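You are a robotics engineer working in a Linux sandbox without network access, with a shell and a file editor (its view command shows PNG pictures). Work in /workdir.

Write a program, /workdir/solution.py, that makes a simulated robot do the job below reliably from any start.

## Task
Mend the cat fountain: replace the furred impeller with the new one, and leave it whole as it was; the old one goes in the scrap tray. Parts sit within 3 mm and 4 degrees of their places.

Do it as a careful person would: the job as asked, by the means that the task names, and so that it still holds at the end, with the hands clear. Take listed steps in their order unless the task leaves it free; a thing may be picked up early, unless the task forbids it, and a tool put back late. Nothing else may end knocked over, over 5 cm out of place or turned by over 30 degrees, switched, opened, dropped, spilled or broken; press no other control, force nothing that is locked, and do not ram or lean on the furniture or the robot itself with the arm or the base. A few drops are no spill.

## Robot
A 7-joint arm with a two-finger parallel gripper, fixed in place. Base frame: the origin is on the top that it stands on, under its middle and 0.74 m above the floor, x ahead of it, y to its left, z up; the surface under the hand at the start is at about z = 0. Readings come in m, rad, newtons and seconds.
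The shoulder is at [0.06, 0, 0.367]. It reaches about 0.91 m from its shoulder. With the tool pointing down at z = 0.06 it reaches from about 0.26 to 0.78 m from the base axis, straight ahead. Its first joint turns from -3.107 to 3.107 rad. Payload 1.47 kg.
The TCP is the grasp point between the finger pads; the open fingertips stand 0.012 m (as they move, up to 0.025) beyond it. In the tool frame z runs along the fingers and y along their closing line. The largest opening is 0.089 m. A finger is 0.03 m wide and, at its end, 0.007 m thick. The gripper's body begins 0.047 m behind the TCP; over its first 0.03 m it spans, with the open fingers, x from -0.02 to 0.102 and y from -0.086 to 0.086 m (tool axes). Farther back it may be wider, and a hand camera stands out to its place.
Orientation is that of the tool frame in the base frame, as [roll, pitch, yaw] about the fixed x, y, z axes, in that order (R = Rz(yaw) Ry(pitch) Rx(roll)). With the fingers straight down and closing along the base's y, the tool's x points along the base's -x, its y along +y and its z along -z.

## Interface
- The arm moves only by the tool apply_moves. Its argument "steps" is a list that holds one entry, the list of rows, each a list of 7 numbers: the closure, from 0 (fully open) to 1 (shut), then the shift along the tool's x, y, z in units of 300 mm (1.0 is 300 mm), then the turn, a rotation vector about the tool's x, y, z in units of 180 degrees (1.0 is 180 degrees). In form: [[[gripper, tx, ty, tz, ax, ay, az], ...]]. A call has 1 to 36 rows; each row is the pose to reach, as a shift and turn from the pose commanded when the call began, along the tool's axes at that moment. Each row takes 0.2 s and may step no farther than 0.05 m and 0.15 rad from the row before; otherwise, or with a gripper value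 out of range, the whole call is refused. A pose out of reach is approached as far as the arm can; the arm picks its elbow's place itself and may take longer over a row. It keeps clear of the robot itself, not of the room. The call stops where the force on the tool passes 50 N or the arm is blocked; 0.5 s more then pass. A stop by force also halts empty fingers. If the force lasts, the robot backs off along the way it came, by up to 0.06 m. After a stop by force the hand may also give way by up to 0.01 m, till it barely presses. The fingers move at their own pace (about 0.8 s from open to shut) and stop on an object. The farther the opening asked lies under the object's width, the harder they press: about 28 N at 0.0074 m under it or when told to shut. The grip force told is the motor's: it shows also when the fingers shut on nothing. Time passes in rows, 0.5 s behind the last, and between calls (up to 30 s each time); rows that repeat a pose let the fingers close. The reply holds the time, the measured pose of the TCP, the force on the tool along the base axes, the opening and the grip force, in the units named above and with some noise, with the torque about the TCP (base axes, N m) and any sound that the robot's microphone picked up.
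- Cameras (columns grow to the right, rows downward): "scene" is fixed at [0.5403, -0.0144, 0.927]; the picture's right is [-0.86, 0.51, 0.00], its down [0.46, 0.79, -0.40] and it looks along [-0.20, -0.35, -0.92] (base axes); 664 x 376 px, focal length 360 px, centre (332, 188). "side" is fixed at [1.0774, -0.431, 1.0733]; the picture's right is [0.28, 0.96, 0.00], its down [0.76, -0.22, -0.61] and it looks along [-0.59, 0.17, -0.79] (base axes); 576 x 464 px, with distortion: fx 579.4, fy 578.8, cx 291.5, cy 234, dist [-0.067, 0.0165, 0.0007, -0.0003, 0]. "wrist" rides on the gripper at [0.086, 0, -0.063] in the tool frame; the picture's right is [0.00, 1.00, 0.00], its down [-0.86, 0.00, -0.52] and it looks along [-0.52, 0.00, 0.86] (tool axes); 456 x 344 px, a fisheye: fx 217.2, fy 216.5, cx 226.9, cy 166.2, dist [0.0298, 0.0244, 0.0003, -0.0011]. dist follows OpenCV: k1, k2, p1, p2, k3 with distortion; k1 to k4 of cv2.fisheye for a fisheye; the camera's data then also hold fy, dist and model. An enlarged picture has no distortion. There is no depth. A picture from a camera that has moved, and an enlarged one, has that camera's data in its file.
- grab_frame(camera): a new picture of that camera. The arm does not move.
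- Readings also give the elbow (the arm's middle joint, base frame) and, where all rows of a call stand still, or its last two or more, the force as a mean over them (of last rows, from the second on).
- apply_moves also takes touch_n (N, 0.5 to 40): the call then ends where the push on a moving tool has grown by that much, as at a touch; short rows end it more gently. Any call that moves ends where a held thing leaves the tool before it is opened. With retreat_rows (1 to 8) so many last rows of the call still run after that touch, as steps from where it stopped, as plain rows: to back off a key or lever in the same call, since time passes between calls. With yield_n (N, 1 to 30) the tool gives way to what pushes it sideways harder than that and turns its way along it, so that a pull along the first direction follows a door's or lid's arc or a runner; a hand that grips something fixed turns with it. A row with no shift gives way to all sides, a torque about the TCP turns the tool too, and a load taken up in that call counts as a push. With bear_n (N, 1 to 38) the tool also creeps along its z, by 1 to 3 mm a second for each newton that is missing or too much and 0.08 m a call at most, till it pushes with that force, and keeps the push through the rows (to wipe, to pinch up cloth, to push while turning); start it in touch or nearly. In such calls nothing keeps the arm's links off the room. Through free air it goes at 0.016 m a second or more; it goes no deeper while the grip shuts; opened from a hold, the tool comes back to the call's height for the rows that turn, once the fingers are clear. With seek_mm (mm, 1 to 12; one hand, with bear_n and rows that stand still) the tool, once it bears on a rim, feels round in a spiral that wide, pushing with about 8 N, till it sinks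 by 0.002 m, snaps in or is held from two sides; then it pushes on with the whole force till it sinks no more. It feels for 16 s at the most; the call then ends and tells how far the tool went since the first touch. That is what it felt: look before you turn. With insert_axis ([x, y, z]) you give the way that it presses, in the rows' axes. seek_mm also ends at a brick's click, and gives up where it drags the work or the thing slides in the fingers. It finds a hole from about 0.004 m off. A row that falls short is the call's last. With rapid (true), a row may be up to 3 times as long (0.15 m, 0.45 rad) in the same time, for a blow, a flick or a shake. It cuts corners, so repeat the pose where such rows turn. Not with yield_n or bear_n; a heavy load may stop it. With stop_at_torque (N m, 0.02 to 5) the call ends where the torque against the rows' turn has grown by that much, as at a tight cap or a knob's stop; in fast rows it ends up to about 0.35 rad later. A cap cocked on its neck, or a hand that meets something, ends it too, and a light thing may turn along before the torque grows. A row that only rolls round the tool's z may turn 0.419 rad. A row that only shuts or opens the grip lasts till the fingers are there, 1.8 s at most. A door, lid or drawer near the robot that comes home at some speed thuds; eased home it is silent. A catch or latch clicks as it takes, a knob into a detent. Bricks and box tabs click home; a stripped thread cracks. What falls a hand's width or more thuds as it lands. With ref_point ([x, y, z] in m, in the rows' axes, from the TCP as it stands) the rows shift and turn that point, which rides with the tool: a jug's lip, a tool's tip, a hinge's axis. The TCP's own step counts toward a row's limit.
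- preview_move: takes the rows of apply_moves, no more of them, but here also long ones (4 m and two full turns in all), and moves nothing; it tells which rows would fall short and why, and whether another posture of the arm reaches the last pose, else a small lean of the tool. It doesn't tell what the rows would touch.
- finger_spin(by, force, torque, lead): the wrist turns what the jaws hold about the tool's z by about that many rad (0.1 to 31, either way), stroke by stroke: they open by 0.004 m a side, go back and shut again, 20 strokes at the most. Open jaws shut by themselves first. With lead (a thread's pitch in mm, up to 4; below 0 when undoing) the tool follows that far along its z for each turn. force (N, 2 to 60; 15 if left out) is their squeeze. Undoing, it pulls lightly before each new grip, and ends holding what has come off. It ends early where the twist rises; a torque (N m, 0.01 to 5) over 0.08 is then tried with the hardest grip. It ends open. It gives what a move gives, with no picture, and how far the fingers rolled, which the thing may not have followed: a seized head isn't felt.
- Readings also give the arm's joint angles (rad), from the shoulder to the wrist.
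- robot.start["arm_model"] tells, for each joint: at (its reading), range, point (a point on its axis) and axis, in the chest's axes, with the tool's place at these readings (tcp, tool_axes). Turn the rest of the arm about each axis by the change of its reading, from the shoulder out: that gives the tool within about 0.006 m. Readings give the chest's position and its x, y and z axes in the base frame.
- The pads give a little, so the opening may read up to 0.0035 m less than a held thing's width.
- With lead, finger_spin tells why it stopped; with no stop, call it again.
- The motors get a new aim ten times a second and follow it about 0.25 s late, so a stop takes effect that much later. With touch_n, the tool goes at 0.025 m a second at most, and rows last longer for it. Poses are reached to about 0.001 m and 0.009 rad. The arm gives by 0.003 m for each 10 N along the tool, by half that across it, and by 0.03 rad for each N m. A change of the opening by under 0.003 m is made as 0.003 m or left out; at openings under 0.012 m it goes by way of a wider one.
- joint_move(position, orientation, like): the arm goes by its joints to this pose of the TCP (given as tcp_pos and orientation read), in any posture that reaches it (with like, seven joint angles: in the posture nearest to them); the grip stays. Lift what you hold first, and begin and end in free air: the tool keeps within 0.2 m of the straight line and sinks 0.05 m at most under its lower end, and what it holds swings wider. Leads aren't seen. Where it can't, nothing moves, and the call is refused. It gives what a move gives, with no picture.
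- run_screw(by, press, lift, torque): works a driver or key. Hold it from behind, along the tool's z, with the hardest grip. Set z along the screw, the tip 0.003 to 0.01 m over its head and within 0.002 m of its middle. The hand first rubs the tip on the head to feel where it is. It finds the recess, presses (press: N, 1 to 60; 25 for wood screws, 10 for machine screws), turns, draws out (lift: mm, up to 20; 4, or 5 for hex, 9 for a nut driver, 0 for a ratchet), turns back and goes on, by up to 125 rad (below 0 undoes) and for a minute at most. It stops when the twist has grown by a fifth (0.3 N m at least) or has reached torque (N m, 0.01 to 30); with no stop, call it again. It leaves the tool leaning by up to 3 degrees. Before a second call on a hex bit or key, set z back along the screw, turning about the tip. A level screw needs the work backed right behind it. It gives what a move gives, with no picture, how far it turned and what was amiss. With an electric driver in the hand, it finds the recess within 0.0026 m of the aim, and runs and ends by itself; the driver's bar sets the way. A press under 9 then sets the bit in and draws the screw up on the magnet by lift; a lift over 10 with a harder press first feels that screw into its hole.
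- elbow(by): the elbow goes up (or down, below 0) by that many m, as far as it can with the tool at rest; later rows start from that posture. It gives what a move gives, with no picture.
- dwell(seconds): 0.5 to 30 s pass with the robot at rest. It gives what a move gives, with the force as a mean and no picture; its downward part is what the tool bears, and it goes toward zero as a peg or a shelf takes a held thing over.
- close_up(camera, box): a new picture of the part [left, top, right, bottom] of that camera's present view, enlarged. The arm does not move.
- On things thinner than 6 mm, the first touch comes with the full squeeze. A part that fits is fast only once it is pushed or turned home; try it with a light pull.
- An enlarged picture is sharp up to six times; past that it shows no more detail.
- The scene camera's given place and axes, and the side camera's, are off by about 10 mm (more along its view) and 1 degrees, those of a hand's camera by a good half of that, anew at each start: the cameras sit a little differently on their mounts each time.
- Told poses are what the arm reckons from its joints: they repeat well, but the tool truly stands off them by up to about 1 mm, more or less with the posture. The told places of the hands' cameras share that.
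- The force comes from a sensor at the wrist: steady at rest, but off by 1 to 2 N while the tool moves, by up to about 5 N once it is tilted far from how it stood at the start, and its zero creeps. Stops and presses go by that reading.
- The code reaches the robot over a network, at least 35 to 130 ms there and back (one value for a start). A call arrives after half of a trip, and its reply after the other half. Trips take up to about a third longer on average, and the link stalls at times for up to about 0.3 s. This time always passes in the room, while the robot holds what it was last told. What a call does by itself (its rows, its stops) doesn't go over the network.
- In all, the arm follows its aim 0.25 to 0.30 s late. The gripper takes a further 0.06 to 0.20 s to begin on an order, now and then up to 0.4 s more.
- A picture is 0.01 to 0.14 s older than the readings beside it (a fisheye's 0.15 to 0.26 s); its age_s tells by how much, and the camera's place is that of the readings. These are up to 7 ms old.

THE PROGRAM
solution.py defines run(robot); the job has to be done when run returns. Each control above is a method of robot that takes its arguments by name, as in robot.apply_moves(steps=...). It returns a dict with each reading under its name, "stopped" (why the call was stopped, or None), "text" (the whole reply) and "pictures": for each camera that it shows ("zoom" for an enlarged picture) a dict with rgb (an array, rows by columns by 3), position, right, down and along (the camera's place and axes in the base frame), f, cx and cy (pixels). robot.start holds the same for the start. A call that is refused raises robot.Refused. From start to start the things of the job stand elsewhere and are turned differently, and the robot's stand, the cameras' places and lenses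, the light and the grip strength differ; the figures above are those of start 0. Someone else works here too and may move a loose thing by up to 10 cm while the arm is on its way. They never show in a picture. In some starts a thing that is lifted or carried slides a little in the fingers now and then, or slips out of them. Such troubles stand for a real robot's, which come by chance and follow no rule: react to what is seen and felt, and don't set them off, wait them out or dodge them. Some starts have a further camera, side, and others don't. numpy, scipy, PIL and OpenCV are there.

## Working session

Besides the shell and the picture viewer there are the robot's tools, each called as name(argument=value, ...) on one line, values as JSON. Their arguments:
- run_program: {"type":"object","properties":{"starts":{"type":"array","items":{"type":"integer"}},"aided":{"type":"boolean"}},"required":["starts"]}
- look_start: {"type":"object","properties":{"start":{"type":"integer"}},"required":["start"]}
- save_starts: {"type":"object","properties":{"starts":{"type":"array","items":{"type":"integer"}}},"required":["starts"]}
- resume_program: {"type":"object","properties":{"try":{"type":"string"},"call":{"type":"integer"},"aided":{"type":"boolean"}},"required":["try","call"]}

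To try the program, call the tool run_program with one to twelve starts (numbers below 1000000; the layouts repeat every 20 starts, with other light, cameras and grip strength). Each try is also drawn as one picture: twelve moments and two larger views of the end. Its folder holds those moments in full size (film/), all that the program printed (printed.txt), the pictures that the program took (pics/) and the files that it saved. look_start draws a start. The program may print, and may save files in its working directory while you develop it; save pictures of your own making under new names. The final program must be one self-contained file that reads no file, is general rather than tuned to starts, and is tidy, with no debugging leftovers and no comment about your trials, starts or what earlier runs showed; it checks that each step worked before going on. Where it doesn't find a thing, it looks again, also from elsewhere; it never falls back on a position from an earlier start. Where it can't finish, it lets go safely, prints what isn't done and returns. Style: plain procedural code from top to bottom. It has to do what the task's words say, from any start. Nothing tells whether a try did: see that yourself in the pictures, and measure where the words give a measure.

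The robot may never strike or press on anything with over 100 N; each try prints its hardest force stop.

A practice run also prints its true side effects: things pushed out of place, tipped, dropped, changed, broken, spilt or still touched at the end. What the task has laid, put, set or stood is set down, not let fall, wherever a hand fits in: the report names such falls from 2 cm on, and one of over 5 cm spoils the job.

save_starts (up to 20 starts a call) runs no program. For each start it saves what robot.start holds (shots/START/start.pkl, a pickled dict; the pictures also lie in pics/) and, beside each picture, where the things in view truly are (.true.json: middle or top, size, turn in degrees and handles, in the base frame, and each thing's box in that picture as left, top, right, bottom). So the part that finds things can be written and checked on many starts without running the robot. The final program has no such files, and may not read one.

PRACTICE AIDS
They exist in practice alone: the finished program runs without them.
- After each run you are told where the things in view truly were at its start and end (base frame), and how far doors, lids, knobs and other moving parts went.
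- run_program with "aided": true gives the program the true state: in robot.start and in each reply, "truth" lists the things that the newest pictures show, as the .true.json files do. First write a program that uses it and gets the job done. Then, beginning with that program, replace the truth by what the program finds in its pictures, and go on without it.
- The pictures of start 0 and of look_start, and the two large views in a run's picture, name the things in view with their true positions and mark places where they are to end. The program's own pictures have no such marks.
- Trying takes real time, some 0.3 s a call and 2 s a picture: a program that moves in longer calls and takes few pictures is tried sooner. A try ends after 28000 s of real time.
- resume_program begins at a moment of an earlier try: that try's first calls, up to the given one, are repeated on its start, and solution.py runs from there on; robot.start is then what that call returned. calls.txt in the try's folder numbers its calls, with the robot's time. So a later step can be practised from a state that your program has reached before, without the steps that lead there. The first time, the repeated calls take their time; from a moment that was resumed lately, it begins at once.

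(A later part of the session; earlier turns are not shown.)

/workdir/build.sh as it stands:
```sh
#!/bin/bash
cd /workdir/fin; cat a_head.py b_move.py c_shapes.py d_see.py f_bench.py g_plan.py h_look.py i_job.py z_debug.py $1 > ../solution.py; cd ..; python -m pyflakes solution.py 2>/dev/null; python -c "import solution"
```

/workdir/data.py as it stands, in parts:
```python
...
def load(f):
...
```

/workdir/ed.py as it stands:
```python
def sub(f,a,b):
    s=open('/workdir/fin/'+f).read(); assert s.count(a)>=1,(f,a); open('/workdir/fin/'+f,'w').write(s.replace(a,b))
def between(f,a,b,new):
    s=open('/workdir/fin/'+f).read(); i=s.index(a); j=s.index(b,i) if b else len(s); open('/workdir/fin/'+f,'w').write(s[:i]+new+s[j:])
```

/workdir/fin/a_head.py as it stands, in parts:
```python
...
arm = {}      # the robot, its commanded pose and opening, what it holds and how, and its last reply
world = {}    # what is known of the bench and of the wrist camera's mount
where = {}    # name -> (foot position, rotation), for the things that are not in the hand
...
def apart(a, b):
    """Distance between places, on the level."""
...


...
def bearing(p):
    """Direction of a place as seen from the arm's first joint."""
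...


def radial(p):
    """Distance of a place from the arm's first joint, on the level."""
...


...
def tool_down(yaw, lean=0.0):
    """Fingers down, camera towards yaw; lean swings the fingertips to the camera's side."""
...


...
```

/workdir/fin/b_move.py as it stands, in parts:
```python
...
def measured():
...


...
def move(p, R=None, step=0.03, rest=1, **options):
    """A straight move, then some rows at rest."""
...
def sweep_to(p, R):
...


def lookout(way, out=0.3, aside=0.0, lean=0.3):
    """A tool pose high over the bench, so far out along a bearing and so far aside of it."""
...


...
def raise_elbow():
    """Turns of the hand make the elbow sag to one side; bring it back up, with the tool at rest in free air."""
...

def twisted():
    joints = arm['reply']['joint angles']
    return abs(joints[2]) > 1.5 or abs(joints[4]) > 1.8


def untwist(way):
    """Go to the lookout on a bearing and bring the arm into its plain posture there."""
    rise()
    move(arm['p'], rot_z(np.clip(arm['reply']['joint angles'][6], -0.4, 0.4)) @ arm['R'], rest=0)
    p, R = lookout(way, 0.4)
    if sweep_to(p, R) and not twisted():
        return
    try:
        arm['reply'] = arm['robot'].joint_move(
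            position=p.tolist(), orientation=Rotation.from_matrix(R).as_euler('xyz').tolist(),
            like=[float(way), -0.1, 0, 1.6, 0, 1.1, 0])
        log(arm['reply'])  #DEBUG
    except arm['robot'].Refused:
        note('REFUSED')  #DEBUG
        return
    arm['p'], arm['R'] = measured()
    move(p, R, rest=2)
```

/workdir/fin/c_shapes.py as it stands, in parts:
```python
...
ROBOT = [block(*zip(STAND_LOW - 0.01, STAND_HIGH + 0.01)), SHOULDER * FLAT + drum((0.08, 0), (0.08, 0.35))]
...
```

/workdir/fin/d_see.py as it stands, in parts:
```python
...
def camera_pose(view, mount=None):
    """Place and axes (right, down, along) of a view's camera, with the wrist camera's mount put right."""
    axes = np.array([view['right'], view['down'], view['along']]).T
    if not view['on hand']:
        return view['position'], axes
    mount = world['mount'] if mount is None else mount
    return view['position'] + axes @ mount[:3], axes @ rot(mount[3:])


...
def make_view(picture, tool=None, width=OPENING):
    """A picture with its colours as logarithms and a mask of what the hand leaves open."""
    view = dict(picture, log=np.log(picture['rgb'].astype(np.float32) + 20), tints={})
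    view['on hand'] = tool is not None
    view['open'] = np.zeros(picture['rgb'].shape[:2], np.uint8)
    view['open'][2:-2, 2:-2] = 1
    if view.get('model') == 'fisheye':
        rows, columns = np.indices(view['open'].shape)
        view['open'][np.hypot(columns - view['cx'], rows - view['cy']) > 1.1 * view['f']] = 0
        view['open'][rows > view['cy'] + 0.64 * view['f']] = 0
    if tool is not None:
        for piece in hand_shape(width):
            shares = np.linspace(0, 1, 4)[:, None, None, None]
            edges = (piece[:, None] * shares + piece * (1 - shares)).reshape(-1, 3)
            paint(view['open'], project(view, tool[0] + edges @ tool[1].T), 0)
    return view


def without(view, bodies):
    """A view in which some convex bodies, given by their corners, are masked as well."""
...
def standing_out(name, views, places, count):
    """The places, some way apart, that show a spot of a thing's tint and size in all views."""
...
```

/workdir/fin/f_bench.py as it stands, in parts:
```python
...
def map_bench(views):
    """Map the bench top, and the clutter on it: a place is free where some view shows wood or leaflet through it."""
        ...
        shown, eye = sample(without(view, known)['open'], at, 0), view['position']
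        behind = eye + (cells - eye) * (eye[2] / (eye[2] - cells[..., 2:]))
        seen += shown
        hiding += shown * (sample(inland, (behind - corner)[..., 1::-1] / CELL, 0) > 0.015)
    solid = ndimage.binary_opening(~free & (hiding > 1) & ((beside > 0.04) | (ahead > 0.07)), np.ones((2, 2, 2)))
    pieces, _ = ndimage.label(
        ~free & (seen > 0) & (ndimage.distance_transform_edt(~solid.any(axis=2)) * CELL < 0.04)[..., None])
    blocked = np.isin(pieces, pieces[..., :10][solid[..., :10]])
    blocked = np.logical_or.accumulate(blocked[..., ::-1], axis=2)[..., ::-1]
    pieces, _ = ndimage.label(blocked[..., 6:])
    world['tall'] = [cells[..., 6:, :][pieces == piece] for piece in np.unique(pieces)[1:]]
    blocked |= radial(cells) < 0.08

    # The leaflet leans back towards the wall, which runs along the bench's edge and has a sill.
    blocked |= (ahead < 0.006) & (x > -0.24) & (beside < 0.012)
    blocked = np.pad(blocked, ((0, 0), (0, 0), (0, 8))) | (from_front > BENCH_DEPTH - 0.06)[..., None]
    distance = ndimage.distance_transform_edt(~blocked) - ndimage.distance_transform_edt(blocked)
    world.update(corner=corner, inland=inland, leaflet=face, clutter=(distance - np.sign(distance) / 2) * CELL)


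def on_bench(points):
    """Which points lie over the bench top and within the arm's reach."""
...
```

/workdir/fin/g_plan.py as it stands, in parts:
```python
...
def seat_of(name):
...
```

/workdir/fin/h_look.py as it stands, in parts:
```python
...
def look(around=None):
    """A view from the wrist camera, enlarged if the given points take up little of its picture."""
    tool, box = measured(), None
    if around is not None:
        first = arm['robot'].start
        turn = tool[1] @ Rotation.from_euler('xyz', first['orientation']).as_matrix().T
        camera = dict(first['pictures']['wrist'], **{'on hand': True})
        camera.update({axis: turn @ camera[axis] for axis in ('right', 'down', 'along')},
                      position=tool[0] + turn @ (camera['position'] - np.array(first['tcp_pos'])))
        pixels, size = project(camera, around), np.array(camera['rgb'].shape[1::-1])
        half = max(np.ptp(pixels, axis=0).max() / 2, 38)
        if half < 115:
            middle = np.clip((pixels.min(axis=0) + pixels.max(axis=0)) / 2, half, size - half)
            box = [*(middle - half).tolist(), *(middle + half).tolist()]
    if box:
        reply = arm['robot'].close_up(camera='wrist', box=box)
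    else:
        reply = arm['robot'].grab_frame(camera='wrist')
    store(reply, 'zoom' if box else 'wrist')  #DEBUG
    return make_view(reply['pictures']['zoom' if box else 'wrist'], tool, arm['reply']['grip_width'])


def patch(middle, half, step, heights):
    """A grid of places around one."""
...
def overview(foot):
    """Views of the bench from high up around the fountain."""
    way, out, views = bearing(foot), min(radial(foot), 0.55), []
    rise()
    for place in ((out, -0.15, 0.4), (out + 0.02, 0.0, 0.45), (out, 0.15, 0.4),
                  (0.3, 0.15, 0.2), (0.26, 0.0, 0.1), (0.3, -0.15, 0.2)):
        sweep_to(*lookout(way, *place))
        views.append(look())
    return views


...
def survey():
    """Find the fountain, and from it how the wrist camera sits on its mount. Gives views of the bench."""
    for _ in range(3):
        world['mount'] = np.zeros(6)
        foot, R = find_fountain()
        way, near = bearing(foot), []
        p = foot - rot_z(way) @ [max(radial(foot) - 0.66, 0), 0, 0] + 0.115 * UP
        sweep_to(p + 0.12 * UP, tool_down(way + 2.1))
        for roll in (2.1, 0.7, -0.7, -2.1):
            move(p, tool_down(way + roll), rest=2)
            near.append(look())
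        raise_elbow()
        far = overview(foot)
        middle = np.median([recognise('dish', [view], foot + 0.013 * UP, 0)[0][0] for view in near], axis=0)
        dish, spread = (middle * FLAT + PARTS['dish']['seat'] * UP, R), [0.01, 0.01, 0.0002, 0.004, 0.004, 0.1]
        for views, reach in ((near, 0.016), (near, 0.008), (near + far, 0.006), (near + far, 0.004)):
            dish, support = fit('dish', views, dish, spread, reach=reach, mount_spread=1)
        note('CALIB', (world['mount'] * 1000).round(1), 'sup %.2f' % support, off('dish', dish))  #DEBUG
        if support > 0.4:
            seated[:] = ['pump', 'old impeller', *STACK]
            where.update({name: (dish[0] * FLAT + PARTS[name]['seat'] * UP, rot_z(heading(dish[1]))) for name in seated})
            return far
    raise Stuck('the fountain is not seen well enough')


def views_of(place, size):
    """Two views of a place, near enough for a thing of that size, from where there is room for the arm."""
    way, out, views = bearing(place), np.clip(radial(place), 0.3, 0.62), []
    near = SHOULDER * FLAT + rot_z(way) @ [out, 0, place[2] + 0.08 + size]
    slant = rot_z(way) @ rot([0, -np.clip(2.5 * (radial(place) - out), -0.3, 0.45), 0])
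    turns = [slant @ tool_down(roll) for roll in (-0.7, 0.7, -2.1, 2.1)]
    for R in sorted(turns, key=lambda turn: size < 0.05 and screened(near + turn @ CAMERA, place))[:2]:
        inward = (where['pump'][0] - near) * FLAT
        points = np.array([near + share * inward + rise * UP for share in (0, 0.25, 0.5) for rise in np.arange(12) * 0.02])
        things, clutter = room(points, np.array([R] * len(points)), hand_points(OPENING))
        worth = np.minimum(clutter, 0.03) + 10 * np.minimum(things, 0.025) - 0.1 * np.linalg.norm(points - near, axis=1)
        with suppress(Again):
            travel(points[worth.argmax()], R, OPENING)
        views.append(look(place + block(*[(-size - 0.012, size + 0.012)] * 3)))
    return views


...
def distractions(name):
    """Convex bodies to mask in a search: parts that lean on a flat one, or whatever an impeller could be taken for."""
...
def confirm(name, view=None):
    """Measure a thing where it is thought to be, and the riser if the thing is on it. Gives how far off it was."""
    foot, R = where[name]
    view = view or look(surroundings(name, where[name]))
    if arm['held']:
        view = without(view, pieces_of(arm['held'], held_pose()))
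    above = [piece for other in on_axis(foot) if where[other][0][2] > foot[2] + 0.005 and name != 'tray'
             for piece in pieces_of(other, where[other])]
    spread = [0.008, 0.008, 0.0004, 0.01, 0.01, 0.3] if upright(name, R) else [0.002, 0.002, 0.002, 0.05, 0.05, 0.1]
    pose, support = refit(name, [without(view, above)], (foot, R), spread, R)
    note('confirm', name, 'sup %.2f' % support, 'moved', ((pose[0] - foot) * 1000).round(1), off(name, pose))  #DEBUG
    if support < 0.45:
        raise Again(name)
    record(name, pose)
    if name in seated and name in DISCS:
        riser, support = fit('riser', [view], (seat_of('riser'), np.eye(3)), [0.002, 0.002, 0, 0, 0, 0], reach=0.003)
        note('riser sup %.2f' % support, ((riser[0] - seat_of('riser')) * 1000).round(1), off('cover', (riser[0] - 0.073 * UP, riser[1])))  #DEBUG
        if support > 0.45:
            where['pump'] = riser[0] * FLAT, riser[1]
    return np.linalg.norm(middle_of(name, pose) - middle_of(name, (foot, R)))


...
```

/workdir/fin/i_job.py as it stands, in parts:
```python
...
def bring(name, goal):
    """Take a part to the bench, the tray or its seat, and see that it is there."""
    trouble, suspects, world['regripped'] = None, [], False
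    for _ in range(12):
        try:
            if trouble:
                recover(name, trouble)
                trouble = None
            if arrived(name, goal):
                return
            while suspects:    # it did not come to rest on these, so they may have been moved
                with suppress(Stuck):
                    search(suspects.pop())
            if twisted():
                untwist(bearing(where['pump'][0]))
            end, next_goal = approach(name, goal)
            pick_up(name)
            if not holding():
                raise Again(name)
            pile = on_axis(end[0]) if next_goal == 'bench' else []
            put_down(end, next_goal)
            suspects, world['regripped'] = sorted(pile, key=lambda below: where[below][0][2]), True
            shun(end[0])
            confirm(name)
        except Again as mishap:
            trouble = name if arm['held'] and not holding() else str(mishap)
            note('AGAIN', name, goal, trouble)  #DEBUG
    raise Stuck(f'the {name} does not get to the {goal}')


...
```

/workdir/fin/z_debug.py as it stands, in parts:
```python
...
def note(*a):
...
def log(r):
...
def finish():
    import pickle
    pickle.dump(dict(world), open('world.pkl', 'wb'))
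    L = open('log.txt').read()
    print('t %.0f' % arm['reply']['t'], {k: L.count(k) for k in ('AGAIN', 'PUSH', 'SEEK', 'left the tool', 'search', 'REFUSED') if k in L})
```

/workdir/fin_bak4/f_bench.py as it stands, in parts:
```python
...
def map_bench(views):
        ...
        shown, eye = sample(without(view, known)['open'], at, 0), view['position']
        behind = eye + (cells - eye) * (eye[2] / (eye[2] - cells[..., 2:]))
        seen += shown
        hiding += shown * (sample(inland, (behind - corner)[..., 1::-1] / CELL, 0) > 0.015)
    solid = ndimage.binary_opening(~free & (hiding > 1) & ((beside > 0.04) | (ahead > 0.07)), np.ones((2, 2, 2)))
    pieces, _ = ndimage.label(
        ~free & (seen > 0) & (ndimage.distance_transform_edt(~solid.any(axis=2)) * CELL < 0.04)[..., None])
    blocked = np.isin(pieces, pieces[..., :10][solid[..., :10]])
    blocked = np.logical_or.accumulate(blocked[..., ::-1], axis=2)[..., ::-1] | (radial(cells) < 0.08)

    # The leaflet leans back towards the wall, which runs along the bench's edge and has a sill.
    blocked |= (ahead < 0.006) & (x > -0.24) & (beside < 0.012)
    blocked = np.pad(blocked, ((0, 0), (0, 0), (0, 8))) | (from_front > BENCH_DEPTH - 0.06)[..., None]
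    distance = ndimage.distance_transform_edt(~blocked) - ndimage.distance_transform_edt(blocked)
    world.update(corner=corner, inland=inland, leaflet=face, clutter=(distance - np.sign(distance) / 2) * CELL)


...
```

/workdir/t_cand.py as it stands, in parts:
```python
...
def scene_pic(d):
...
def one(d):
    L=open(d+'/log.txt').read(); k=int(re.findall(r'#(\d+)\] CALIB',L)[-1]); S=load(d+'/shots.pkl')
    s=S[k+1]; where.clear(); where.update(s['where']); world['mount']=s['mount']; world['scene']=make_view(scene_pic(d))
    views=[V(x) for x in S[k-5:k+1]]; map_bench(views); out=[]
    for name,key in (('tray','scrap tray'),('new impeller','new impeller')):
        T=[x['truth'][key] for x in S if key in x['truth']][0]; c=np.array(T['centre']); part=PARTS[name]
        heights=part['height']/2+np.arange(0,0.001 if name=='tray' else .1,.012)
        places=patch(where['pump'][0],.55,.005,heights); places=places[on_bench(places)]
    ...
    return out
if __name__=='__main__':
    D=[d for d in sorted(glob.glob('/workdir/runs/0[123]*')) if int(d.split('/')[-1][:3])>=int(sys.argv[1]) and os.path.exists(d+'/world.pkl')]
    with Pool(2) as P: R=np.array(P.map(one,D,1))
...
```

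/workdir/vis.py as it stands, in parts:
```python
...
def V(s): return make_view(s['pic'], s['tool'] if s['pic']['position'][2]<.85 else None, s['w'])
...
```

View /workdir/v1.png

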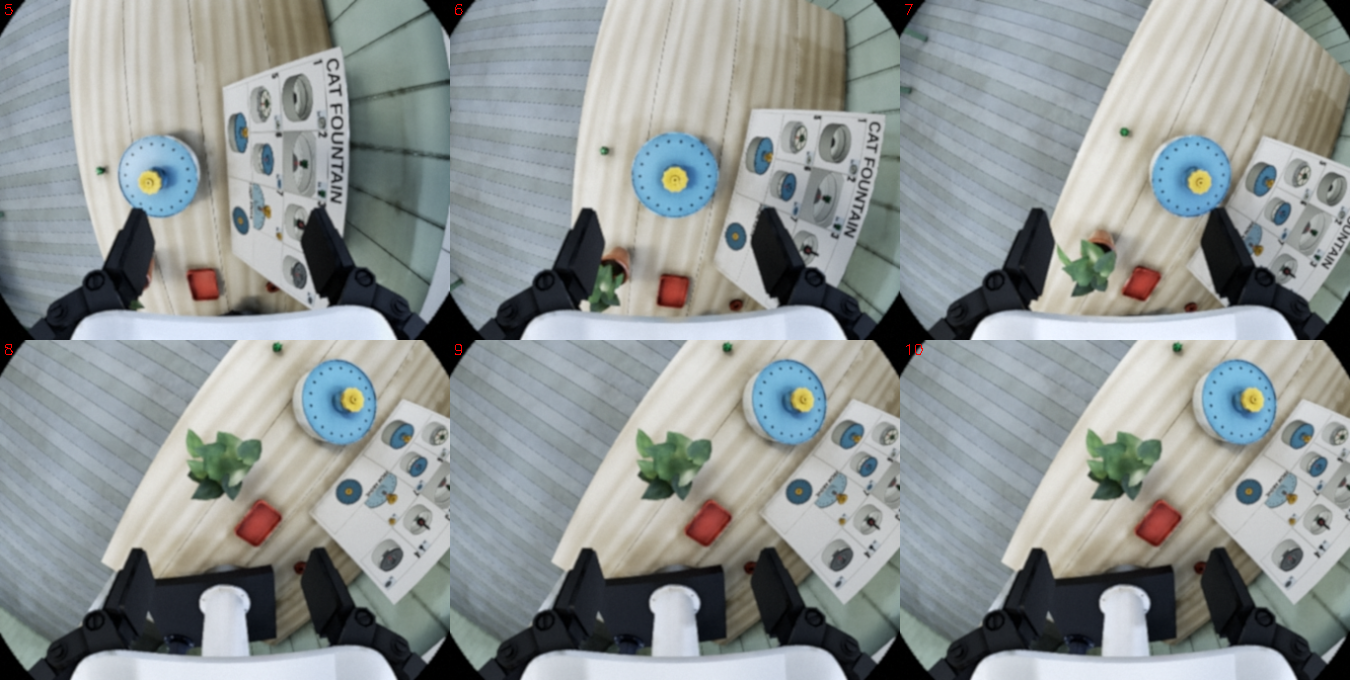

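```bash
cd /workdir && sed -n 1,30p runs/023_start220/log.txt | cut -c1-330; grep -l "out of reach" runs/02[0-9]_*/log.txt | wc -l; for f in runs/02[0-9]_*/log.txt; do awk '/CALIB/{exit} /out of reach|blocked|stopp/{n++} END{if(n) print FILENAME, n}' $f; done
```

```text
[0.0 #-1] FAULTS [('new impeller', 0.6200909601705263, False, True), ('carrier', 0.519822537780743, True, True)]
   . 1.2 [0.4617, -0.0344, 0.4105] F [0.1, -0.3, -0.1] w 0.0888 0.2 q [1.4, 1.0, -2.1, 2.0, 0.8, 1.7, 2.3] 
   . 2.3 [0.4618, -0.0343, 0.41] F [0.14, -0.26, -0.14] w 0.0888 0.1 q [1.4, 1.0, -2.1, 2.0, 0.8, 1.7, 2.3] 
   . 3.8 [0.462, -0.0343, 0.4098] F [-0.2, -0.1, -0.1] w 0.0888 0.0 q [1.5, 0.9, -2.1, 2.0, 0.8, 1.7, 2.0] 
   . 8.3 [0.3788, -0.2418, 0.4099] F [-0.01, -0.41, 0.17] w 0.0888 0.1 q [1.9, 0.6, -2.6, 2.4, 0.4, 1.0, -0.3] 
   . 12.2 [0.3789, -0.2418, 0.4104] F [0.1, -0.1, 0.3] w 0.0888 0.2 q [0.0, -0.6, -0.5, 2.4, -0.4, 1.0, 0.3] 
   . 13.5 [0.3785, -0.242, 0.4096] F [-0.12, -0.1, 0.16] w 0.0888 0.0 q [0.0, -0.6, -0.5, 2.4, -0.4, 1.0, 0.3] 
[13.5 #0] fountain [ 0.493 -0.314  0.065] sup 0.71
   . 18.4 [0.4928, -0.314, 0.2983] F [0.05, -0.18, 0.09] w 0.0888 0.0 q [1.5, -0.6, -1.9, 1.8, -0.6, 1.2, -1.7] 
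   . 20.5 [0.4918, -0.3132, 0.179] F [0.14, -0.22, -0.3] w 0.0888 0.1 q [1.6, -0.7, -2.1, 1.9, -0.7, 1.0, -1.6] 
   . 24.1 [0.4922, -0.3136, 0.1789] F [0.03, -0.28, -0.06] w 0.0888 0.1 q [1.8, -0.6, -2.3, 1.9, -0.5, 0.9, -0.3] 
   . 27.8 [0.4918, -0.3137, 0.179] F [0.06, 0.0, 0.03] w 0.0888 0.0 q [2.0, -0.5, -2.6, 2.0, -0.3, 0.8, 0.9] 
   . 31.5 [0.4917, -0.3136, 0.1792] F [-0.07, -0.09, -0.03] w 0.0888 0.1 q [2.1, -0.5, -2.6, 2.0, -0.3, 0.8, 2.3] 
   . 33.1 [0.4914, -0.314, 0.2792] F [0.2, -0.2, 0.1] w 0.0888 0.1 q [2.0, -0.3, -2.6, 1.9, -0.2, 1.0, 2.2] 
   . 35.0 [0.4926, -0.3139, 0.409] F [0.1, -0.2, 0.0] w 0.0888 0.0 q [2.0, -0.2, -2.6, 1.6, -0.1, 1.4, 2.2] 
   . 39.1 [0.4046, -0.4359, 0.4088] F [0.07, -0.04, 0.23] w 0.0888 0.0 q [1.6, 0.0, -2.5, 2.0, 0.0, 0.8, -0.0] 
   . 41.4 [0.5087, -0.3261, 0.4092] F [0.25, 0.26, 0.32] w 0.0888 0.0 q [1.7, 0.1, -2.4, 2.0, 0.1, 0.7, -0.1] 
   . 43.8 [0.5807, -0.1932, 0.4097] F [0.06, 0.31, 0.16] w 0.0888 0.0 q [1.8, 0.1, -2.1, 2.0, 0.1, 0.8, -0.1] 
   . 46.5 [0.3911, -0.0549, 0.4104] F [-0.68, 0.47, 0.11] w 0.0888 0.1 q [2.2, 0.8, -2.6, 2.4, 0.5, 1.3, -0.5] 
   . 47.6 [0.3912, -0.055, 0.4104] F [0.0, 0.0, 0.3] w 0.0888 0.0 q [2.2, 0.8, -2.6, 2.4, 0.5, 1.3, -0.5]  out of reach, approached as far as the arm can: row 1 (row 1: the arm would meet the robot's body; short by 0.031 m and 0.087 rad)
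   . 48.7 [0.3912, -0.055, 0.4104] F [0.0, 0.0, 0.2] w 0.0888 0.1 q [2.2, 0.8, -2.6, 2.4, 0.5, 1.3, -0.5]  out of reach, approached as far as the arm can: row 1 (row 1: the arm would meet the robot's body; short by 0.033 m and 0.105 rad)
[48.7 #10] CALIB [-4.1  1.8 -9.1  3.1 13.1 -0.7] sup 0.75 ERR [-0.5 0.6 0.2] yaw -0 tilt 0/0
[48.7 #10] travel level 0.289 short 0.007
   . 55.6 [0.3507, -0.2141, 0.2899] F [0.0, -0.3, 0.2] w 0.0888 0.1 q [1.3, 0.2, -2.0, 2.2, 0.1, 1.3, 0.6] 
   . 61.5 [0.35, -0.2143, 0.1691] F [-0.14, -0.24, 0.29] w 0.0888 0.0 q [1.4, -0.3, -2.0, 2.3, -0.3, 1.0, 0.9] 
   . 62.6 [0.35, -0.2144, 0.1692] F [-0.1, 0.0, 0.2] w 0.0888 0.1 q [1.6, -0.2, -2.2, 2.3, -0.2, 1.0, 0.9]  out of reach, approached as far as the arm can: row 1
[62.6 #10] ELBOW [ 0.09 -0.07  0.28] [ 0.09 -0.05  0.28]
[62.6 #11] travel level 0.249 short 0.000
   . 64.1 [0.3501, -0.2135, 0.2492] F [-0.2, -0.2, 0.0] w 0.0888 0.1 q [1.5, 0.1, -2.2, 2.3, 0.0, 1.2, 0.7] 
   . 67.4 [0.3495, -0.2144, 0.249] F [-0.11, -0.12, -0.03] w 0.0888 0.0 q [1.6, 0.0, -2.3, 2.3, 0.0, 1.2, -0.7] 
61
runs/020_start108/log.txt 1
runs/020_start112/log.txt 1
runs/020_start116/log.txt 1
runs/020_start117/log.txt 1
runs/020_start118/log.txt 1
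runs/020_start120/log.txt 1
runs/020_start121/log.txt 1
runs/020_start122/log.txt 1
runs/020_start123/log.txt 1
runs/021_start201/log.txt 2
runs/021_start202/log.txt 1
runs/021_start208/log.txt 1
runs/022_start210/log.txt 1
runs/022_start212/log.txt 1
runs/022_start213/log.txt 1
runs/022_start214/log.txt 1
runs/022_start215/log.txt 1
runs/022_start216/log.txt 1
runs/022_start217/log.txt 1
runs/023_start220/log.txt 2
runs/023_start221/log.txt 1
runs/023_start223/log.txt 1
runs/023_start225/log.txt 1
runs/023_start227/log.txt 1
runs/023_start228/log.txt 1
runs/023_start229/log.txt 1
runs/024_start230/log.txt 1
runs/024_start232/log.txt 1
runs/024_start236/log.txt 1
runs/024_start238/log.txt 1
runs/025_start230/log.txt 1
runs/025_start232/log.txt 1
runs/025_start236/log.txt 1
runs/025_start238/log.txt 1
runs/026_start125/log.txt 1
runs/026_start126/log.txt 1
runs/026_start127/log.txt 1
runs/026_start128/log.txt 1
runs/026_start129/log.txt 1
runs/026_start130/log.txt 1
runs/026_start131/log.txt 2
runs/026_start132/log.txt 1
runs/026_start133/log.txt 1
runs/026_start135/log.txt 1
runs/026_start136/log.txt 1
```

```bash
cd /workdir && for f in runs/026_start131 runs/021_start201; do awk '/CALIB/{exit} /out of reach|blocked|stopp/{print}' $f/log.txt | cut -c1-300; done; echo; grep -h -o -E "out of reach.*|arm is blocked.*|blocked.*" runs/02[0-9]_*/log.txt | sed -E 's/[0-9.]+/N/g' | sort | uniq -c | sort -rn | head; grep -c "robot's body" runs/02[0-9]_*/log.txt | grep -v ':0'
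```

```text
   . 42.0 [0.3488, -0.1261, 0.4102] F [0.0, -0.3, -0.1] w 0.0889 0.0 q [2.1, 0.8, -2.7, 2.5, 0.4, 1.3, -0.3]  out of reach, approached as far as the arm can: row 2 (row 2: the arm would meet the robot's body; short by 0.03 m and 0.087 rad)
   . 42.9 [0.3459, -0.1276, 0.4103] F [-0.1, -0.3, 0.0] w 0.0889 0.0 q [2.1, 0.8, -2.7, 2.5, 0.4, 1.3, -0.3]  out of reach, approached as far as the arm can: row 1 (row 1: the arm would meet the robot's body; short by 0.031 m and 0.087 rad)
   . 42.0 [0.3764, -0.0859, 0.4101] F [0.5, -0.3, 0.2] w 0.0888 0.1 q [2.1, 0.8, -2.6, 2.4, 0.5, 1.3, -0.4]  out of reach, approached as far as the arm can: row 1 (row 1: the arm would meet the robot's body; short by 0.019 m and 0.052 rad)
   . 42.8 [0.3765, -0.0858, 0.4101] F [0.4, -0.2, 0.3] w 0.0888 0.0 q [2.1, 0.8, -2.6, 2.4, 0.5, 1.3, -0.4]  out of reach, approached as far as the arm can: row 1 (row 1: the arm would meet the robot's body; short by 0.032 m and 0.105 rad)

    272 out of reach, approached as far as the arm can: row N
     17 out of reach, approached as far as the arm can: row N (row N: the arm would meet the robot's body; short by N m and N rad)
     11 out of reach, approached as far as the arm can: row N hardest press of base, trunk or arm so far: N N stops so far: N
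     11 out of reach, approached as far as the arm can: row N (row N: joint N, N at its end (N is at the shoulder); short by N m and N rad)
      5 out of reach, approached as far as the arm can: row N stops so far: N
      3 out of reach, approached as far as the arm can: row N (row N: joint N at its end (N is at the shoulder); short by N m and N rad)
      3 blocked; the commanded pose is the forearm leant on something, up to N N stops so far: N
      1 blocked (forearm on something  the forearm leant on something, up to N N hardest press of base, trunk or arm so far: N N stops so far: N
runs/021_start201/log.txt:5
runs/021_start208/log.txt:1
runs/023_start220/log.txt:9
runs/026_start131/log.txt:2
```

```bash
cd /workdir && grep -c "leant" runs/0*/log.txt | grep -v ':0'; grep -h -B3 "leant" runs/02[0-9]_*/log.txt | cut -c1-260 | head -30; echo; grep -c "at its end" runs/02*/log.txt | grep -v ':0'; grep -n "robot's body" runs/023_start220/log.txt | cut -c1-140
```

```text
runs/012_start45/log.txt:1
runs/012_start48/log.txt:1
runs/013_start57/log.txt:1
runs/016_start100/log.txt:7
runs/018_start108/log.txt:2
runs/021_start200/log.txt:4
runs/021_start206/log.txt:2
[143.4 #21] plan spout bench cost 22.09 lean 2.36 [ 0.555 -0.098  0.02 ] tilt 1.4
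[143.4 #21] travel level 0.149 short 0.000
   . 150.2 [0.5303, -0.4647, 0.1493] F [0.0, 0.1, -1.4] w 0.0667 0.0 q [-1.3, 1.2, 0.6, 1.0, 0.3, 1.3, -1.4] 
   . 153.2 [0.5294, -0.4644, 0.0983] F [-0.03, 0.13, -1.52] w 0.0667 0.0 q [-1.3, 1.3, 0.5, 0.9, 0.3, 1.3, -1.5]  the forearm leant on something, up to 30 N
   . 154.2 [0.5294, -0.4647, 0.0986] F [0.0, 0.0, -1.7] w 0.0667 0.1 q [-1.2, 1.3, 0.4, 0.9, 0.4, 1.3, -1.5]  out of reach, approached as far as the arm can: row 1
[154.2 #21] ELBOW [ 0.27 -0.12  0.03] [ 0.27 -0.11  0.03]
[154.2 #22] confirm spout sup 0.87 moved [ 0.1 -0.4 -0.4] ERR [-2.8 -1.6 -0.9] yaw 18 tilt 89/90
   . 155.9 [0.5305, -0.4651, 0.0842] F [-0.2, 0.0, -1.4] w 0.0667 0.1 q [-1.2, 1.3, 0.4, 0.8, 0.4, 1.3, -1.5] stopped in row 2: the arm was blocked; the commanded pose is the forearm leant on something, up to 14 N stops so far: 1
--
   . 180.5 [0.5308, -0.4647, 0.0988] F [-0.2, 0.0, -1.6] w 0.0667 0.0 q [-1.2, 1.3, 0.4, 0.9, 0.5, 1.3, -1.5]  out of reach, approached as far as the arm can: row 1 stops so far: 1
[180.5 #26] ELBOW [ 0.28 -0.11  0.04] [ 0.28 -0.11  0.04]
[180.5 #27] confirm spout sup 0.89 moved [-0.9 -1.  -0.8] ERR [-3.2 -2.1 -1.1] yaw -12 tilt 89/90
   . 182.3 [0.5302, -0.4656, 0.0776] F [0.0, 0.1, -1.5] w 0.0667 0.1 q [-1.2, 1.3, 0.4, 0.8, 0.5, 1.3, -1.5] stopped in row 2: the arm was blocked; the commanded pose is the forearm leant on something, up to 13 N stops so far: 2
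--
   . 206.8 [0.5309, -0.4646, 0.0987] F [-0.2, 0.1, -1.3] w 0.0667 0.0 q [-1.2, 1.3, 0.4, 0.9, 0.5, 1.3, -1.5]  out of reach, approached as far as the arm can: row 1 stops so far: 2
[206.8 #31] ELBOW [ 0.28 -0.11  0.03] [ 0.28 -0.11  0.03]
[206.8 #32] confirm spout sup 0.87 moved [-0.7 -1.1 -0.7] ERR [-3.0 -2.1 -1.1] yaw -12 tilt 89/90
   . 209.3 [0.5301, -0.4666, 0.0634] F [-0.1, -0.3, -1.1] w 0.0667 0.1 q [-1.2, 1.4, 0.4, 0.8, 0.5, 1.3, -1.5] stopped in row 2: the arm was blocked; the commanded pose is the forearm leant on something, up to 18 N stops so far: 3
--
   . 235.1 [0.3037, -0.1708, 0.0559] F [0.0, -0.2, -0.6] w 0.0468 27.7 q [-0.9, 0.3, 0.3, 2.7, 1.6, 0.2, 0.7] 
[235.1 #36] travel level 0.416 short 0.008
   . 238.3 [0.3034, -0.1689, 0.4159] F [-0.1, 0.0, -0.5] w 0.0468 28.2 q [-1.0, -0.8, 0.1, 2.5, 0.4, 1.4, 1.9] 
   . 245.1 [0.3156, -0.1789, 0.4155] F [0.1, -0.1, -0.4] w 0.0464 27.5 q [0.2, -1.3, -0.9, 2.6, -0.3, 1.1, -0.9]  the forearm leant on something, up to 11 N
   . 247.0 [0.3163, -0.1786, 0.4067] F [0.0, -0.4, -0.6] w 0.0464 27.7 q [0.2, -1.3, -0.9, 2.6, -0.3, 1.1, -0.9] stopped in row 1: the arm was blocked (forearm on something  the forearm leant on something, up to 58 N hardest press of base, trunk or arm so far:

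runs/021_start207/log.txt:3
runs/021_start208/log.txt:1
runs/021_start209/log.txt:10
20:   . 47.6 [0.3912, -0.055, 0.4104] F [0.0, 0.0, 0.3] w 0.0888 0.0 q [2.2, 0.8, -2.6, 2.4, 0.5, 1.3, -0.5]  out of reach, approached as fa
21:   . 48.7 [0.3912, -0.055, 0.4104] F [0.0, 0.0, 0.2] w 0.0888 0.1 q [2.2, 0.8, -2.6, 2.4, 0.5, 1.3, -0.5]  out of reach, approached as fa
35:   . 82.8 [0.2439, 0.2367, 0.2572] F [0.2, -0.2, 0.6] w 0.0888 0.0 q [2.1, 2.1, -2.2, 2.4, 1.2, 2.4, -0.5]  out of reach, approached as f
38:   . 85.7 [0.2441, 0.2369, 0.2631] F [0.5, -0.1, 0.5] w 0.0888 0.0 q [2.1, 2.1, -2.2, 2.4, 1.2, 2.4, -0.7]  out of reach, approached as f
42:   . 92.6 [0.2405, 0.2393, 0.2666] F [0.3, 0.0, 0.6] w 0.0888 0.0 q [2.1, 2.1, -2.3, 2.4, 1.2, 2.4, -0.7]  out of reach, approached as fa
45:   . 95.6 [0.2387, 0.2415, 0.2706] F [0.1, 0.1, 0.3] w 0.0888 0.0 q [2.1, 2.1, -2.3, 2.4, 1.2, 2.4, -0.8]  out of reach, approached as fa
49:   . 102.6 [0.2452, 0.2353, 0.2625] F [0.1, 0.1, 0.4] w 0.0888 0.0 q [2.1, 2.1, -2.2, 2.4, 1.2, 2.4, -0.7]  out of reach, approached as f
52:   . 105.7 [0.2501, 0.2321, 0.2615] F [-0.2, -0.1, 0.3] w 0.0888 0.1 q [2.1, 2.0, -2.2, 2.4, 1.2, 2.4, -1.0]  out of reach, approached as
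60:   . 115.6 [0.2825, 0.2006, 0.2105] F [0.0, -0.3, 0.2] w 0.0888 0.0 q [2.1, 2.0, -2.0, 2.5, 1.4, 2.3, -0.6]  out of reach, approached as 
```

```bash
cd /workdir && python - <<'E'
import glob,re,numpy as np,collections
C=collections.Counter(); late=[]
for d in sorted(glob.glob('runs/02*_start*')):
    L=open(d+'/log.txt').read(); i=L.index('CALIB')
    Q=np.array([eval(q) for q in re.findall(r' q (\[[^\]]*\])',L[:i])]); n=int(d.split('start')[1])%20
    if abs(Q[-4,2])>1.3: print(d[5:],'layout',n,'q3',Q[-14:,2].tolist())
    Q=np.array([eval(q) for q in re.findall(r' q (\[[^\]]*\])',L[i:])])
    if np.abs(Q[:,2]).max()>1.5 or np.abs(Q[:,4]).max()>1.8: late.append((d[5:],np.abs(Q[:,2]).max(),np.abs(Q[:,4]).max(),int((np.abs(Q[:,2])>1.5).sum())))
print(late)
E
```

```text
020_start119 layout 19 q3 [-0.3, -0.7, -0.8, -0.9, -1.1, -1.3, -2.0, -2.2, -2.6, -2.5, -2.4, -2.6, -2.8, -2.9]
021_start200 layout 0 q3 [-0.5, -1.9, -2.1, -2.3, -2.6, -2.7, -2.6, -2.6, -2.5, -2.3, -2.1, -2.4, -2.6, -2.6]
021_start201 layout 1 q3 [-0.6, -1.8, -2.0, -2.2, -2.4, -2.6, -2.5, -2.5, -2.5, -2.3, -2.2, -2.6, -2.6, -2.6]
021_start203 layout 3 q3 [-0.7, -1.8, -2.0, -2.1, -2.4, -2.7, -2.6, -2.6, -2.4, -2.2, -2.0, -0.6, -0.5, -0.7]
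021_start209 layout 9 q3 [-0.7, -2.0, -2.1, -2.3, -2.5, -2.7, -2.6, -2.5, -2.3, -2.1, -1.9, -2.5, -2.8, -2.8]
022_start219 layout 19 q3 [-0.5, -1.1, -1.7, -1.9, -2.0, -2.1, -2.2, -2.4, -2.6, -2.6, -2.4, -2.6, -2.8, -2.9]
023_start220 layout 0 q3 [-0.5, -1.9, -2.1, -2.3, -2.6, -2.6, -2.6, -2.6, -2.5, -2.4, -2.1, -2.6, -2.6, -2.6]
026_start131 layout 11 q3 [-0.6, -1.6, -1.9, -2.1, -2.4, -2.6, -2.5, -2.4, -2.6, -2.5, -2.3, -2.6, -2.7, -2.7]
[('020_start119', np.float64(2.7), np.float64(1.0), 15), ('021_start200', np.float64(3.0), np.float64(0.9), 16), ('021_start201', np.float64(3.0), np.float64(1.2), 66), ('021_start202', np.float64(1.5), np.float64(2.3), 0), ('021_start203', np.float64(1.4), np.float64(2.6), 0), ('021_start207', np.float64(2.3), np.float64(1.8), 42), ('021_start208', np.float64(1.3), np.float64(3.1), 0), ('021_start209', np.float64(2.8), np.float64(3.1), 42), ('022_start212', np.float64(3.1), np.float64(0.8), 40), ('022_start215', np.float64(2.9), np.float64(1.5), 11), ('022_start219', np.float64(2.7), np.float64(1.0), 15), ('023_start220', np.float64(2.6), np.float64(1.4), 31), ('023_start223', np.float64(1.7), np.float64(3.0), 1), ('023_start225', np.float64(2.9), np.float64(2.1), 18), ('023_start226', np.float64(1.7), np.float64(1.3), 1), ('023_start227', np.float64(1.8), np.float64(1.2), 2), ('026_start127', np.float64(1.0), np.float64(1.9), 0), ('026_start131', np.float64(2.8), np.float64(0.7), 13)]
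```

```bash
cd /workdir && cat > t_c2.py <<'E'
from t_cand import *
d=sys.argv[1]
L=open(d+'/log.txt').read(); k=int(re.findall(r'#(\d+)\] CALIB',L)[-1]); S=load(d+'/shots.pkl')
s=S[k+1]; where.clear(); where.update(s['where']); world['mount']=s['mount']; world['scene']=make_view(scene_pic(d))
views=[V(x) for x in S[k-5:k+1]]; map_bench(views); name='new impeller'
for tr in (0,1):
    if tr: where.update(S[k+3]['where'])
    places=patch(where['pump'][0],.55,.005,.0135+np.arange(0,.1,.012)); places=places[on_bench(places)]
    print(np.round(standing_out(name,[without(v,[*ROBOT,world['leaflet'],*distractions(name)]) for v in views],places,6),3).tolist())
print(on_bench(np.array([[.205,.188,.06]])))
W=pickle.load(open(d+'/world.pkl','rb')); a=(world['inland']>0); b=(W['inland']>0); print(a.sum(),b.sum(),(a^b).sum())
E
python t_c2.py runs/023_start220; diff <(grep -A28 "^def search" fin_bak4/h_look.py) <(grep -A28 "^def search" fin_bak3/h_look.py 2>/dev/null); ls -d fin_bak*; ls runs/023_start220 runs/023_start220/pics | head -20
```

```text
[[0.635, -0.212, 0.014], [0.39, 0.008, 0.098], [0.445, -0.057, 0.11], [0.205, -0.137, 0.062], [0.18, -0.147, 0.014], [0.235, -0.127, 0.11]]
[[0.635, -0.212, 0.014], [0.39, 0.008, 0.098], [0.445, -0.057, 0.11], [0.205, -0.137, 0.062], [0.18, -0.147, 0.014], [0.235, -0.127, 0.11]]
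[ True]
8702 8722 80
1,29d0
< def search(name, views=None):
<     """Find a thing anywhere on the bench, however it lies."""
<     part, fountain = PARTS[name], where['pump'][0]
<     last = middle_of(name, where[name]) if name in where else fountain
<     standing = name in ('pump', 'tray')
<     most_tilt = 0 if standing else 1.3 if name in DISCS else np.pi
<     heights = part['height'] / 2 + np.arange(0, 0.001 if standing else 0.1, 0.012)
<     for attempt in range(3):
<         places = patch(last, 0.55 if views or attempt else 0.25, 0.005, heights)
<         places, hidden = places[on_bench(places)], [*ROBOT, world['leaflet'], *distractions(name)]
<         views = views or (overview(fountain) if attempt else views_of(last * FLAT, 0.13))
<         if name in where and attempt != 1:
<             places = places[clutter_gap(places) > 0.01]
<             hidden += known_bodies(name)[1:] if name in DISCS else []
<         spots = standing_out(name, [without(view, hidden) for view in views], places, 4)
<         best = (None, 0.0)
<         for middle in [last * FLAT + 0.03 * UP] * (name in DISCS and not attempt) + spots:
<             close = [without(view, distractions(name)) for view in views_of(middle, part['radius'] + 0.01)]
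<             best = max(best, recognise(name, close, middle, most_tilt), key=lambda result: result[1])
<             note('search', name, middle.round(3), 'best %.2f' % best[1], best[0] and off(name, best[0]))  #DEBUG
<             if best[1] > 0.65:
<                 break
<         if best[1] > 0.45:
<             return record(name, best[0])
<         views = None
<     raise Stuck(f'the {name} was not found')
< 
< 
< def held_pose():
fin_bak4
runs/023_start220:
calls.txt
film
film.png
log.txt
pics
printed.txt
shots.pkl
solution.py
world.pkl

runs/023_start220/pics:
000_scene.json
000_scene.png
000_side.json
000_side.png
000_wrist.json
000_wrist.png
009_wrist.json
009_wrist.png
```

```bash
cd /workdir && diff runs/023_start220/solution.py runs/026_start136/solution.py | grep -v DEBUG | cut -c1-170 | head -90
```

```text
80a81,85
> def upright(name, R):
>     """Whether a thing stands flat: the wider it is, the less it may lean."""
>     return tilt(R) < min(0.1, 0.004 / PARTS[name]['radius'])
> 
> 
595c600
<     lowest = pose[0][2] if tilt(pose[1]) < 0.1 else corners_of(name, pose)[:, 2].min()
---
>     lowest = pose[0][2] if upright(name, pose[1]) else corners_of(name, pose)[:, 2].min()
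925c930
<     return [name for name, (foot, R) in where.items() if apart(foot, place) < 0.012 and tilt(R) < 0.1]
---
>     return [name for name, (foot, R) in where.items() if apart(foot, place) < 0.012 and upright(name, R)]
956c961
<         if (below not in seated and tilt(R) < 0.1 and all(where[other][0][2] <= foot[2] for other in pile)
---
>         if (below not in seated and upright(below, R) and all(where[other][0][2] <= foot[2] for other in pile)
981,983c986,990
<     cost = pose_cost(*tool_for((feet[:, None], turns), grasp), PARTS[name]['width'] + 0.016, ignore) + costs[:, None]
<     outward = (feet - SHOULDER) * FLAT / radial(feet)[:, None]
<     cost += 3 * (np.sin(tilt(R)) + outward @ turns[..., 2].T)    # a lying part should point its top at the arm
---
>     width = PARTS[name]['width'] + 0.016
>     cost = pose_cost(*tool_for((feet[:, None], turns), grasp), width, ignore) + costs[:, None]
>     if 0.3 < tilt(R) < 2.5:    # a lying part is to be gripped again, from the side of its top
>         again = rot_z(np.arctan2(-turns[:, 1, 2], -turns[:, 0, 2])) @ tool_down(0.0, 0.8)
>         cost += np.minimum(pose_cost(feet[:, None] * FLAT + 0.03 * UP - 0.015 * again[..., 2], again, width, ignore), 8)
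991a999,1003
> def opening_for(name):
>     """The opening with which the fingers go around a part; a fallen one may lie in a tight place."""
>     return PARTS[name]['width'] + (0.01 if tilt(where[name][1]) > 0.8 else 0.02)
> 
> 
995c1007
<     width, fallen = part['width'] + 0.02, tilt(R) > 0.3
---
>     width, fallen = opening_for(name), tilt(R) > 0.3
1012c1024
<     best = (np.inf, None, None, None)
---
>     best = (15.0 if goal == 'seat' else np.inf, None, None, None)
1016c1028
<         if least > best[0] - 0.3 or (count > 12 and np.isfinite(best[0])):
---
>         if least > best[0] - 0.3 or (count > 12 and best[1]):
1172,1173c1184,1188
<     foot, R = where[name] = pose
<     level = tilt(R) < 0.1
---
>     foot, R = pose
>     if name in where:    # of the turns that look alike, take the one nearest to the last
>         turn, fold = heading(R.T @ where[name][1]), PARTS[name]['fold']
>         R = R @ rot_z(turn - (wrap(turn, 2 * np.pi / fold) if fold else 0))
>     where[name], level = (foot, R), upright(name, R)
1185,1186c1200,1205
< def lookalikes(name):
<     """The hubs and small parts that an impeller could be taken for, as convex bodies."""
---
> def distractions(name):
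>     """Convex bodies to mask in a search: parts that lean on a flat one, or whatever an impeller could be taken for."""
>     others = {other: pose for other, pose in where.items() if other not in (name, 'pump', 'tray')}
>     if name in DISCS:
>         return [corners_of(other, pose) for other, pose in others.items()
>                 if not upright(other, pose[1]) and other not in DISCS[DISCS.index(name):]]
1188c1207
<             for other, (foot, R) in where.items() if 'impeller' in name and other not in (name, 'pump', 'tray')]
---
>             for other, (foot, R) in others.items() if 'impeller' in name]
1200c1219
<         places, hidden = places[on_bench(places)], [*ROBOT, world['leaflet'], *lookalikes(name)]
---
>         places, hidden = places[on_bench(places)], [*ROBOT, world['leaflet'], *distractions(name)]
1208c1227
<             close = [without(view, lookalikes(name)) for view in views_of(middle, part['radius'] + 0.01)]
---
>             close = [without(view, distractions(name)) for view in views_of(middle, part['radius'] + 0.01)]
1236c1255
<     spread = [0.008, 0.008, 0.0004, 0.01, 0.01, 0.3] if tilt(R) < 0.1 else [0.002, 0.002, 0.002, 0.05, 0.05, 0.1]
---
>     spread = [0.008, 0.008, 0.0004, 0.01, 0.01, 0.3] if upright(name, R) else [0.002, 0.002, 0.002, 0.05, 0.05, 0.1]
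1297c1316
<     width = PARTS[name]['width'] + 0.02
---
>     width = opening_for(name)
1461c1480
<     return tilt(R) < 0.1 and apart(foot, where['pump'][0]) > BASIN_RADIUS and (foot[2] < 0.004 or piled)
---
>     return upright(name, R) and apart(foot, where['pump'][0]) > BASIN_RADIUS and (foot[2] < 0.004 or piled)
1480c1499
```

```bash
cd /workdir && python - <<'E'
from ed import *
sub('f_bench.py', '''    blocked = np.logical_or.accumulate(blocked[..., ::-1], axis=2)[..., ::-1]
    pieces, _ = ndimage.label(blocked[..., 6:])
    world['tall'] = [cells[..., 6:, :][pieces == piece] for piece in np.unique(pieces)[1:]]
    blocked |= radial(cells) < 0.08
''', '''    blocked = np.logical_or.accumulate(blocked[..., ::-1], axis=2)[..., ::-1] | (radial(cells) < 0.08)
''')
sub('d_see.py', "    if not view['on hand']:", "    if view['tool'] is None:")
sub('d_see.py', '''+ 20), tints={})
    view['on hand'] = tool is not None
''', '''+ 20), tints={}, tool=tool)
''')
sub('h_look.py', "dict(first['pictures']['wrist'], **{'on hand': True})", "dict(first['pictures']['wrist'], tool=tool)")
sub('h_look.py', "            return far\n", "            return [make_view(view, view['tool']) for view in far]\n")
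sub('b_move.py', '''def twisted():
    joints = arm['reply']['joint angles']
    return abs(joints[2]) > 1.5 or abs(joints[4]) > 1.8
''', '''def twisted():
    joints = arm['reply']['joint angles']
    return abs(joints[2]) > 1.5 or abs(joints[4]) > 1.8
''')
sub('b_move.py', '''    if sweep_to(p, R) and not twisted():
        return
    try:
        arm['reply'] = arm['robot'].joint_move(
            position=p.tolist(), orientation=Rotation.from_matrix(R).as_euler('xyz').tolist(),
            like=[float(way), -0.1, 0, 1.6, 0, 1.1, 0])
        log(arm['reply'])  #DEBUG
    except arm['robot'].Refused:
        note('REFUSED')  #DEBUG
        return
    arm['p'], arm['R'] = measured()
    move(p, R, rest=2)''', '''    if not sweep_to(p, R) or twisted():
        with suppress(arm['robot'].Refused):
            note('JOINT MOVE')  #DEBUG
            arm['reply'] = arm['robot'].joint_move(
                position=p.tolist(), orientation=Rotation.from_matrix(R).as_euler('xyz').tolist(),
                like=[float(way), -0.1, 0, 1.6, 0, 1.1, 0])
            log(arm['reply'])  #DEBUG
            arm['p'], arm['R'] = measured()
            move(p, R, rest=2)
    raise_elbow()''')
sub('h_look.py', '''        sweep_to(*lookout(way, *place))
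''', '''        if twisted():
            untwist(way)
        sweep_to(*lookout(way, *place))
''')
sub('h_look.py', '''    turns = [slant @ tool_down(roll) for roll in (-0.7, 0.7, -2.1, 2.1)]
''', '''    turns = [slant @ tool_down(roll) for roll in (-0.7, 0.7, -2.1, 2.1)]
    if twisted():
        untwist(bearing(where['pump'][0]))
''')
sub('h_look.py', '''        if support > 0.45:
            where['pump'] = riser''', '''        if support > 0.45 and apart(riser[0], seat_of('riser')) < 0.0018:
            where['pump'] = riser''')
sub('z_debug.py', "'search', 'REFUSED')", "'search', 'JOINT MOVE', 'leant', 'robot\\'s body')")
E
grep -n "on hand" fin/*.py *.py | head; ./build.sh
```

```text
solution.py:357:    if not view['on hand']:
solution.py:388:    view['on hand'] = tool is not None
solution.py:1091:        camera = dict(first['pictures']['wrist'], **{'on hand': True})
```

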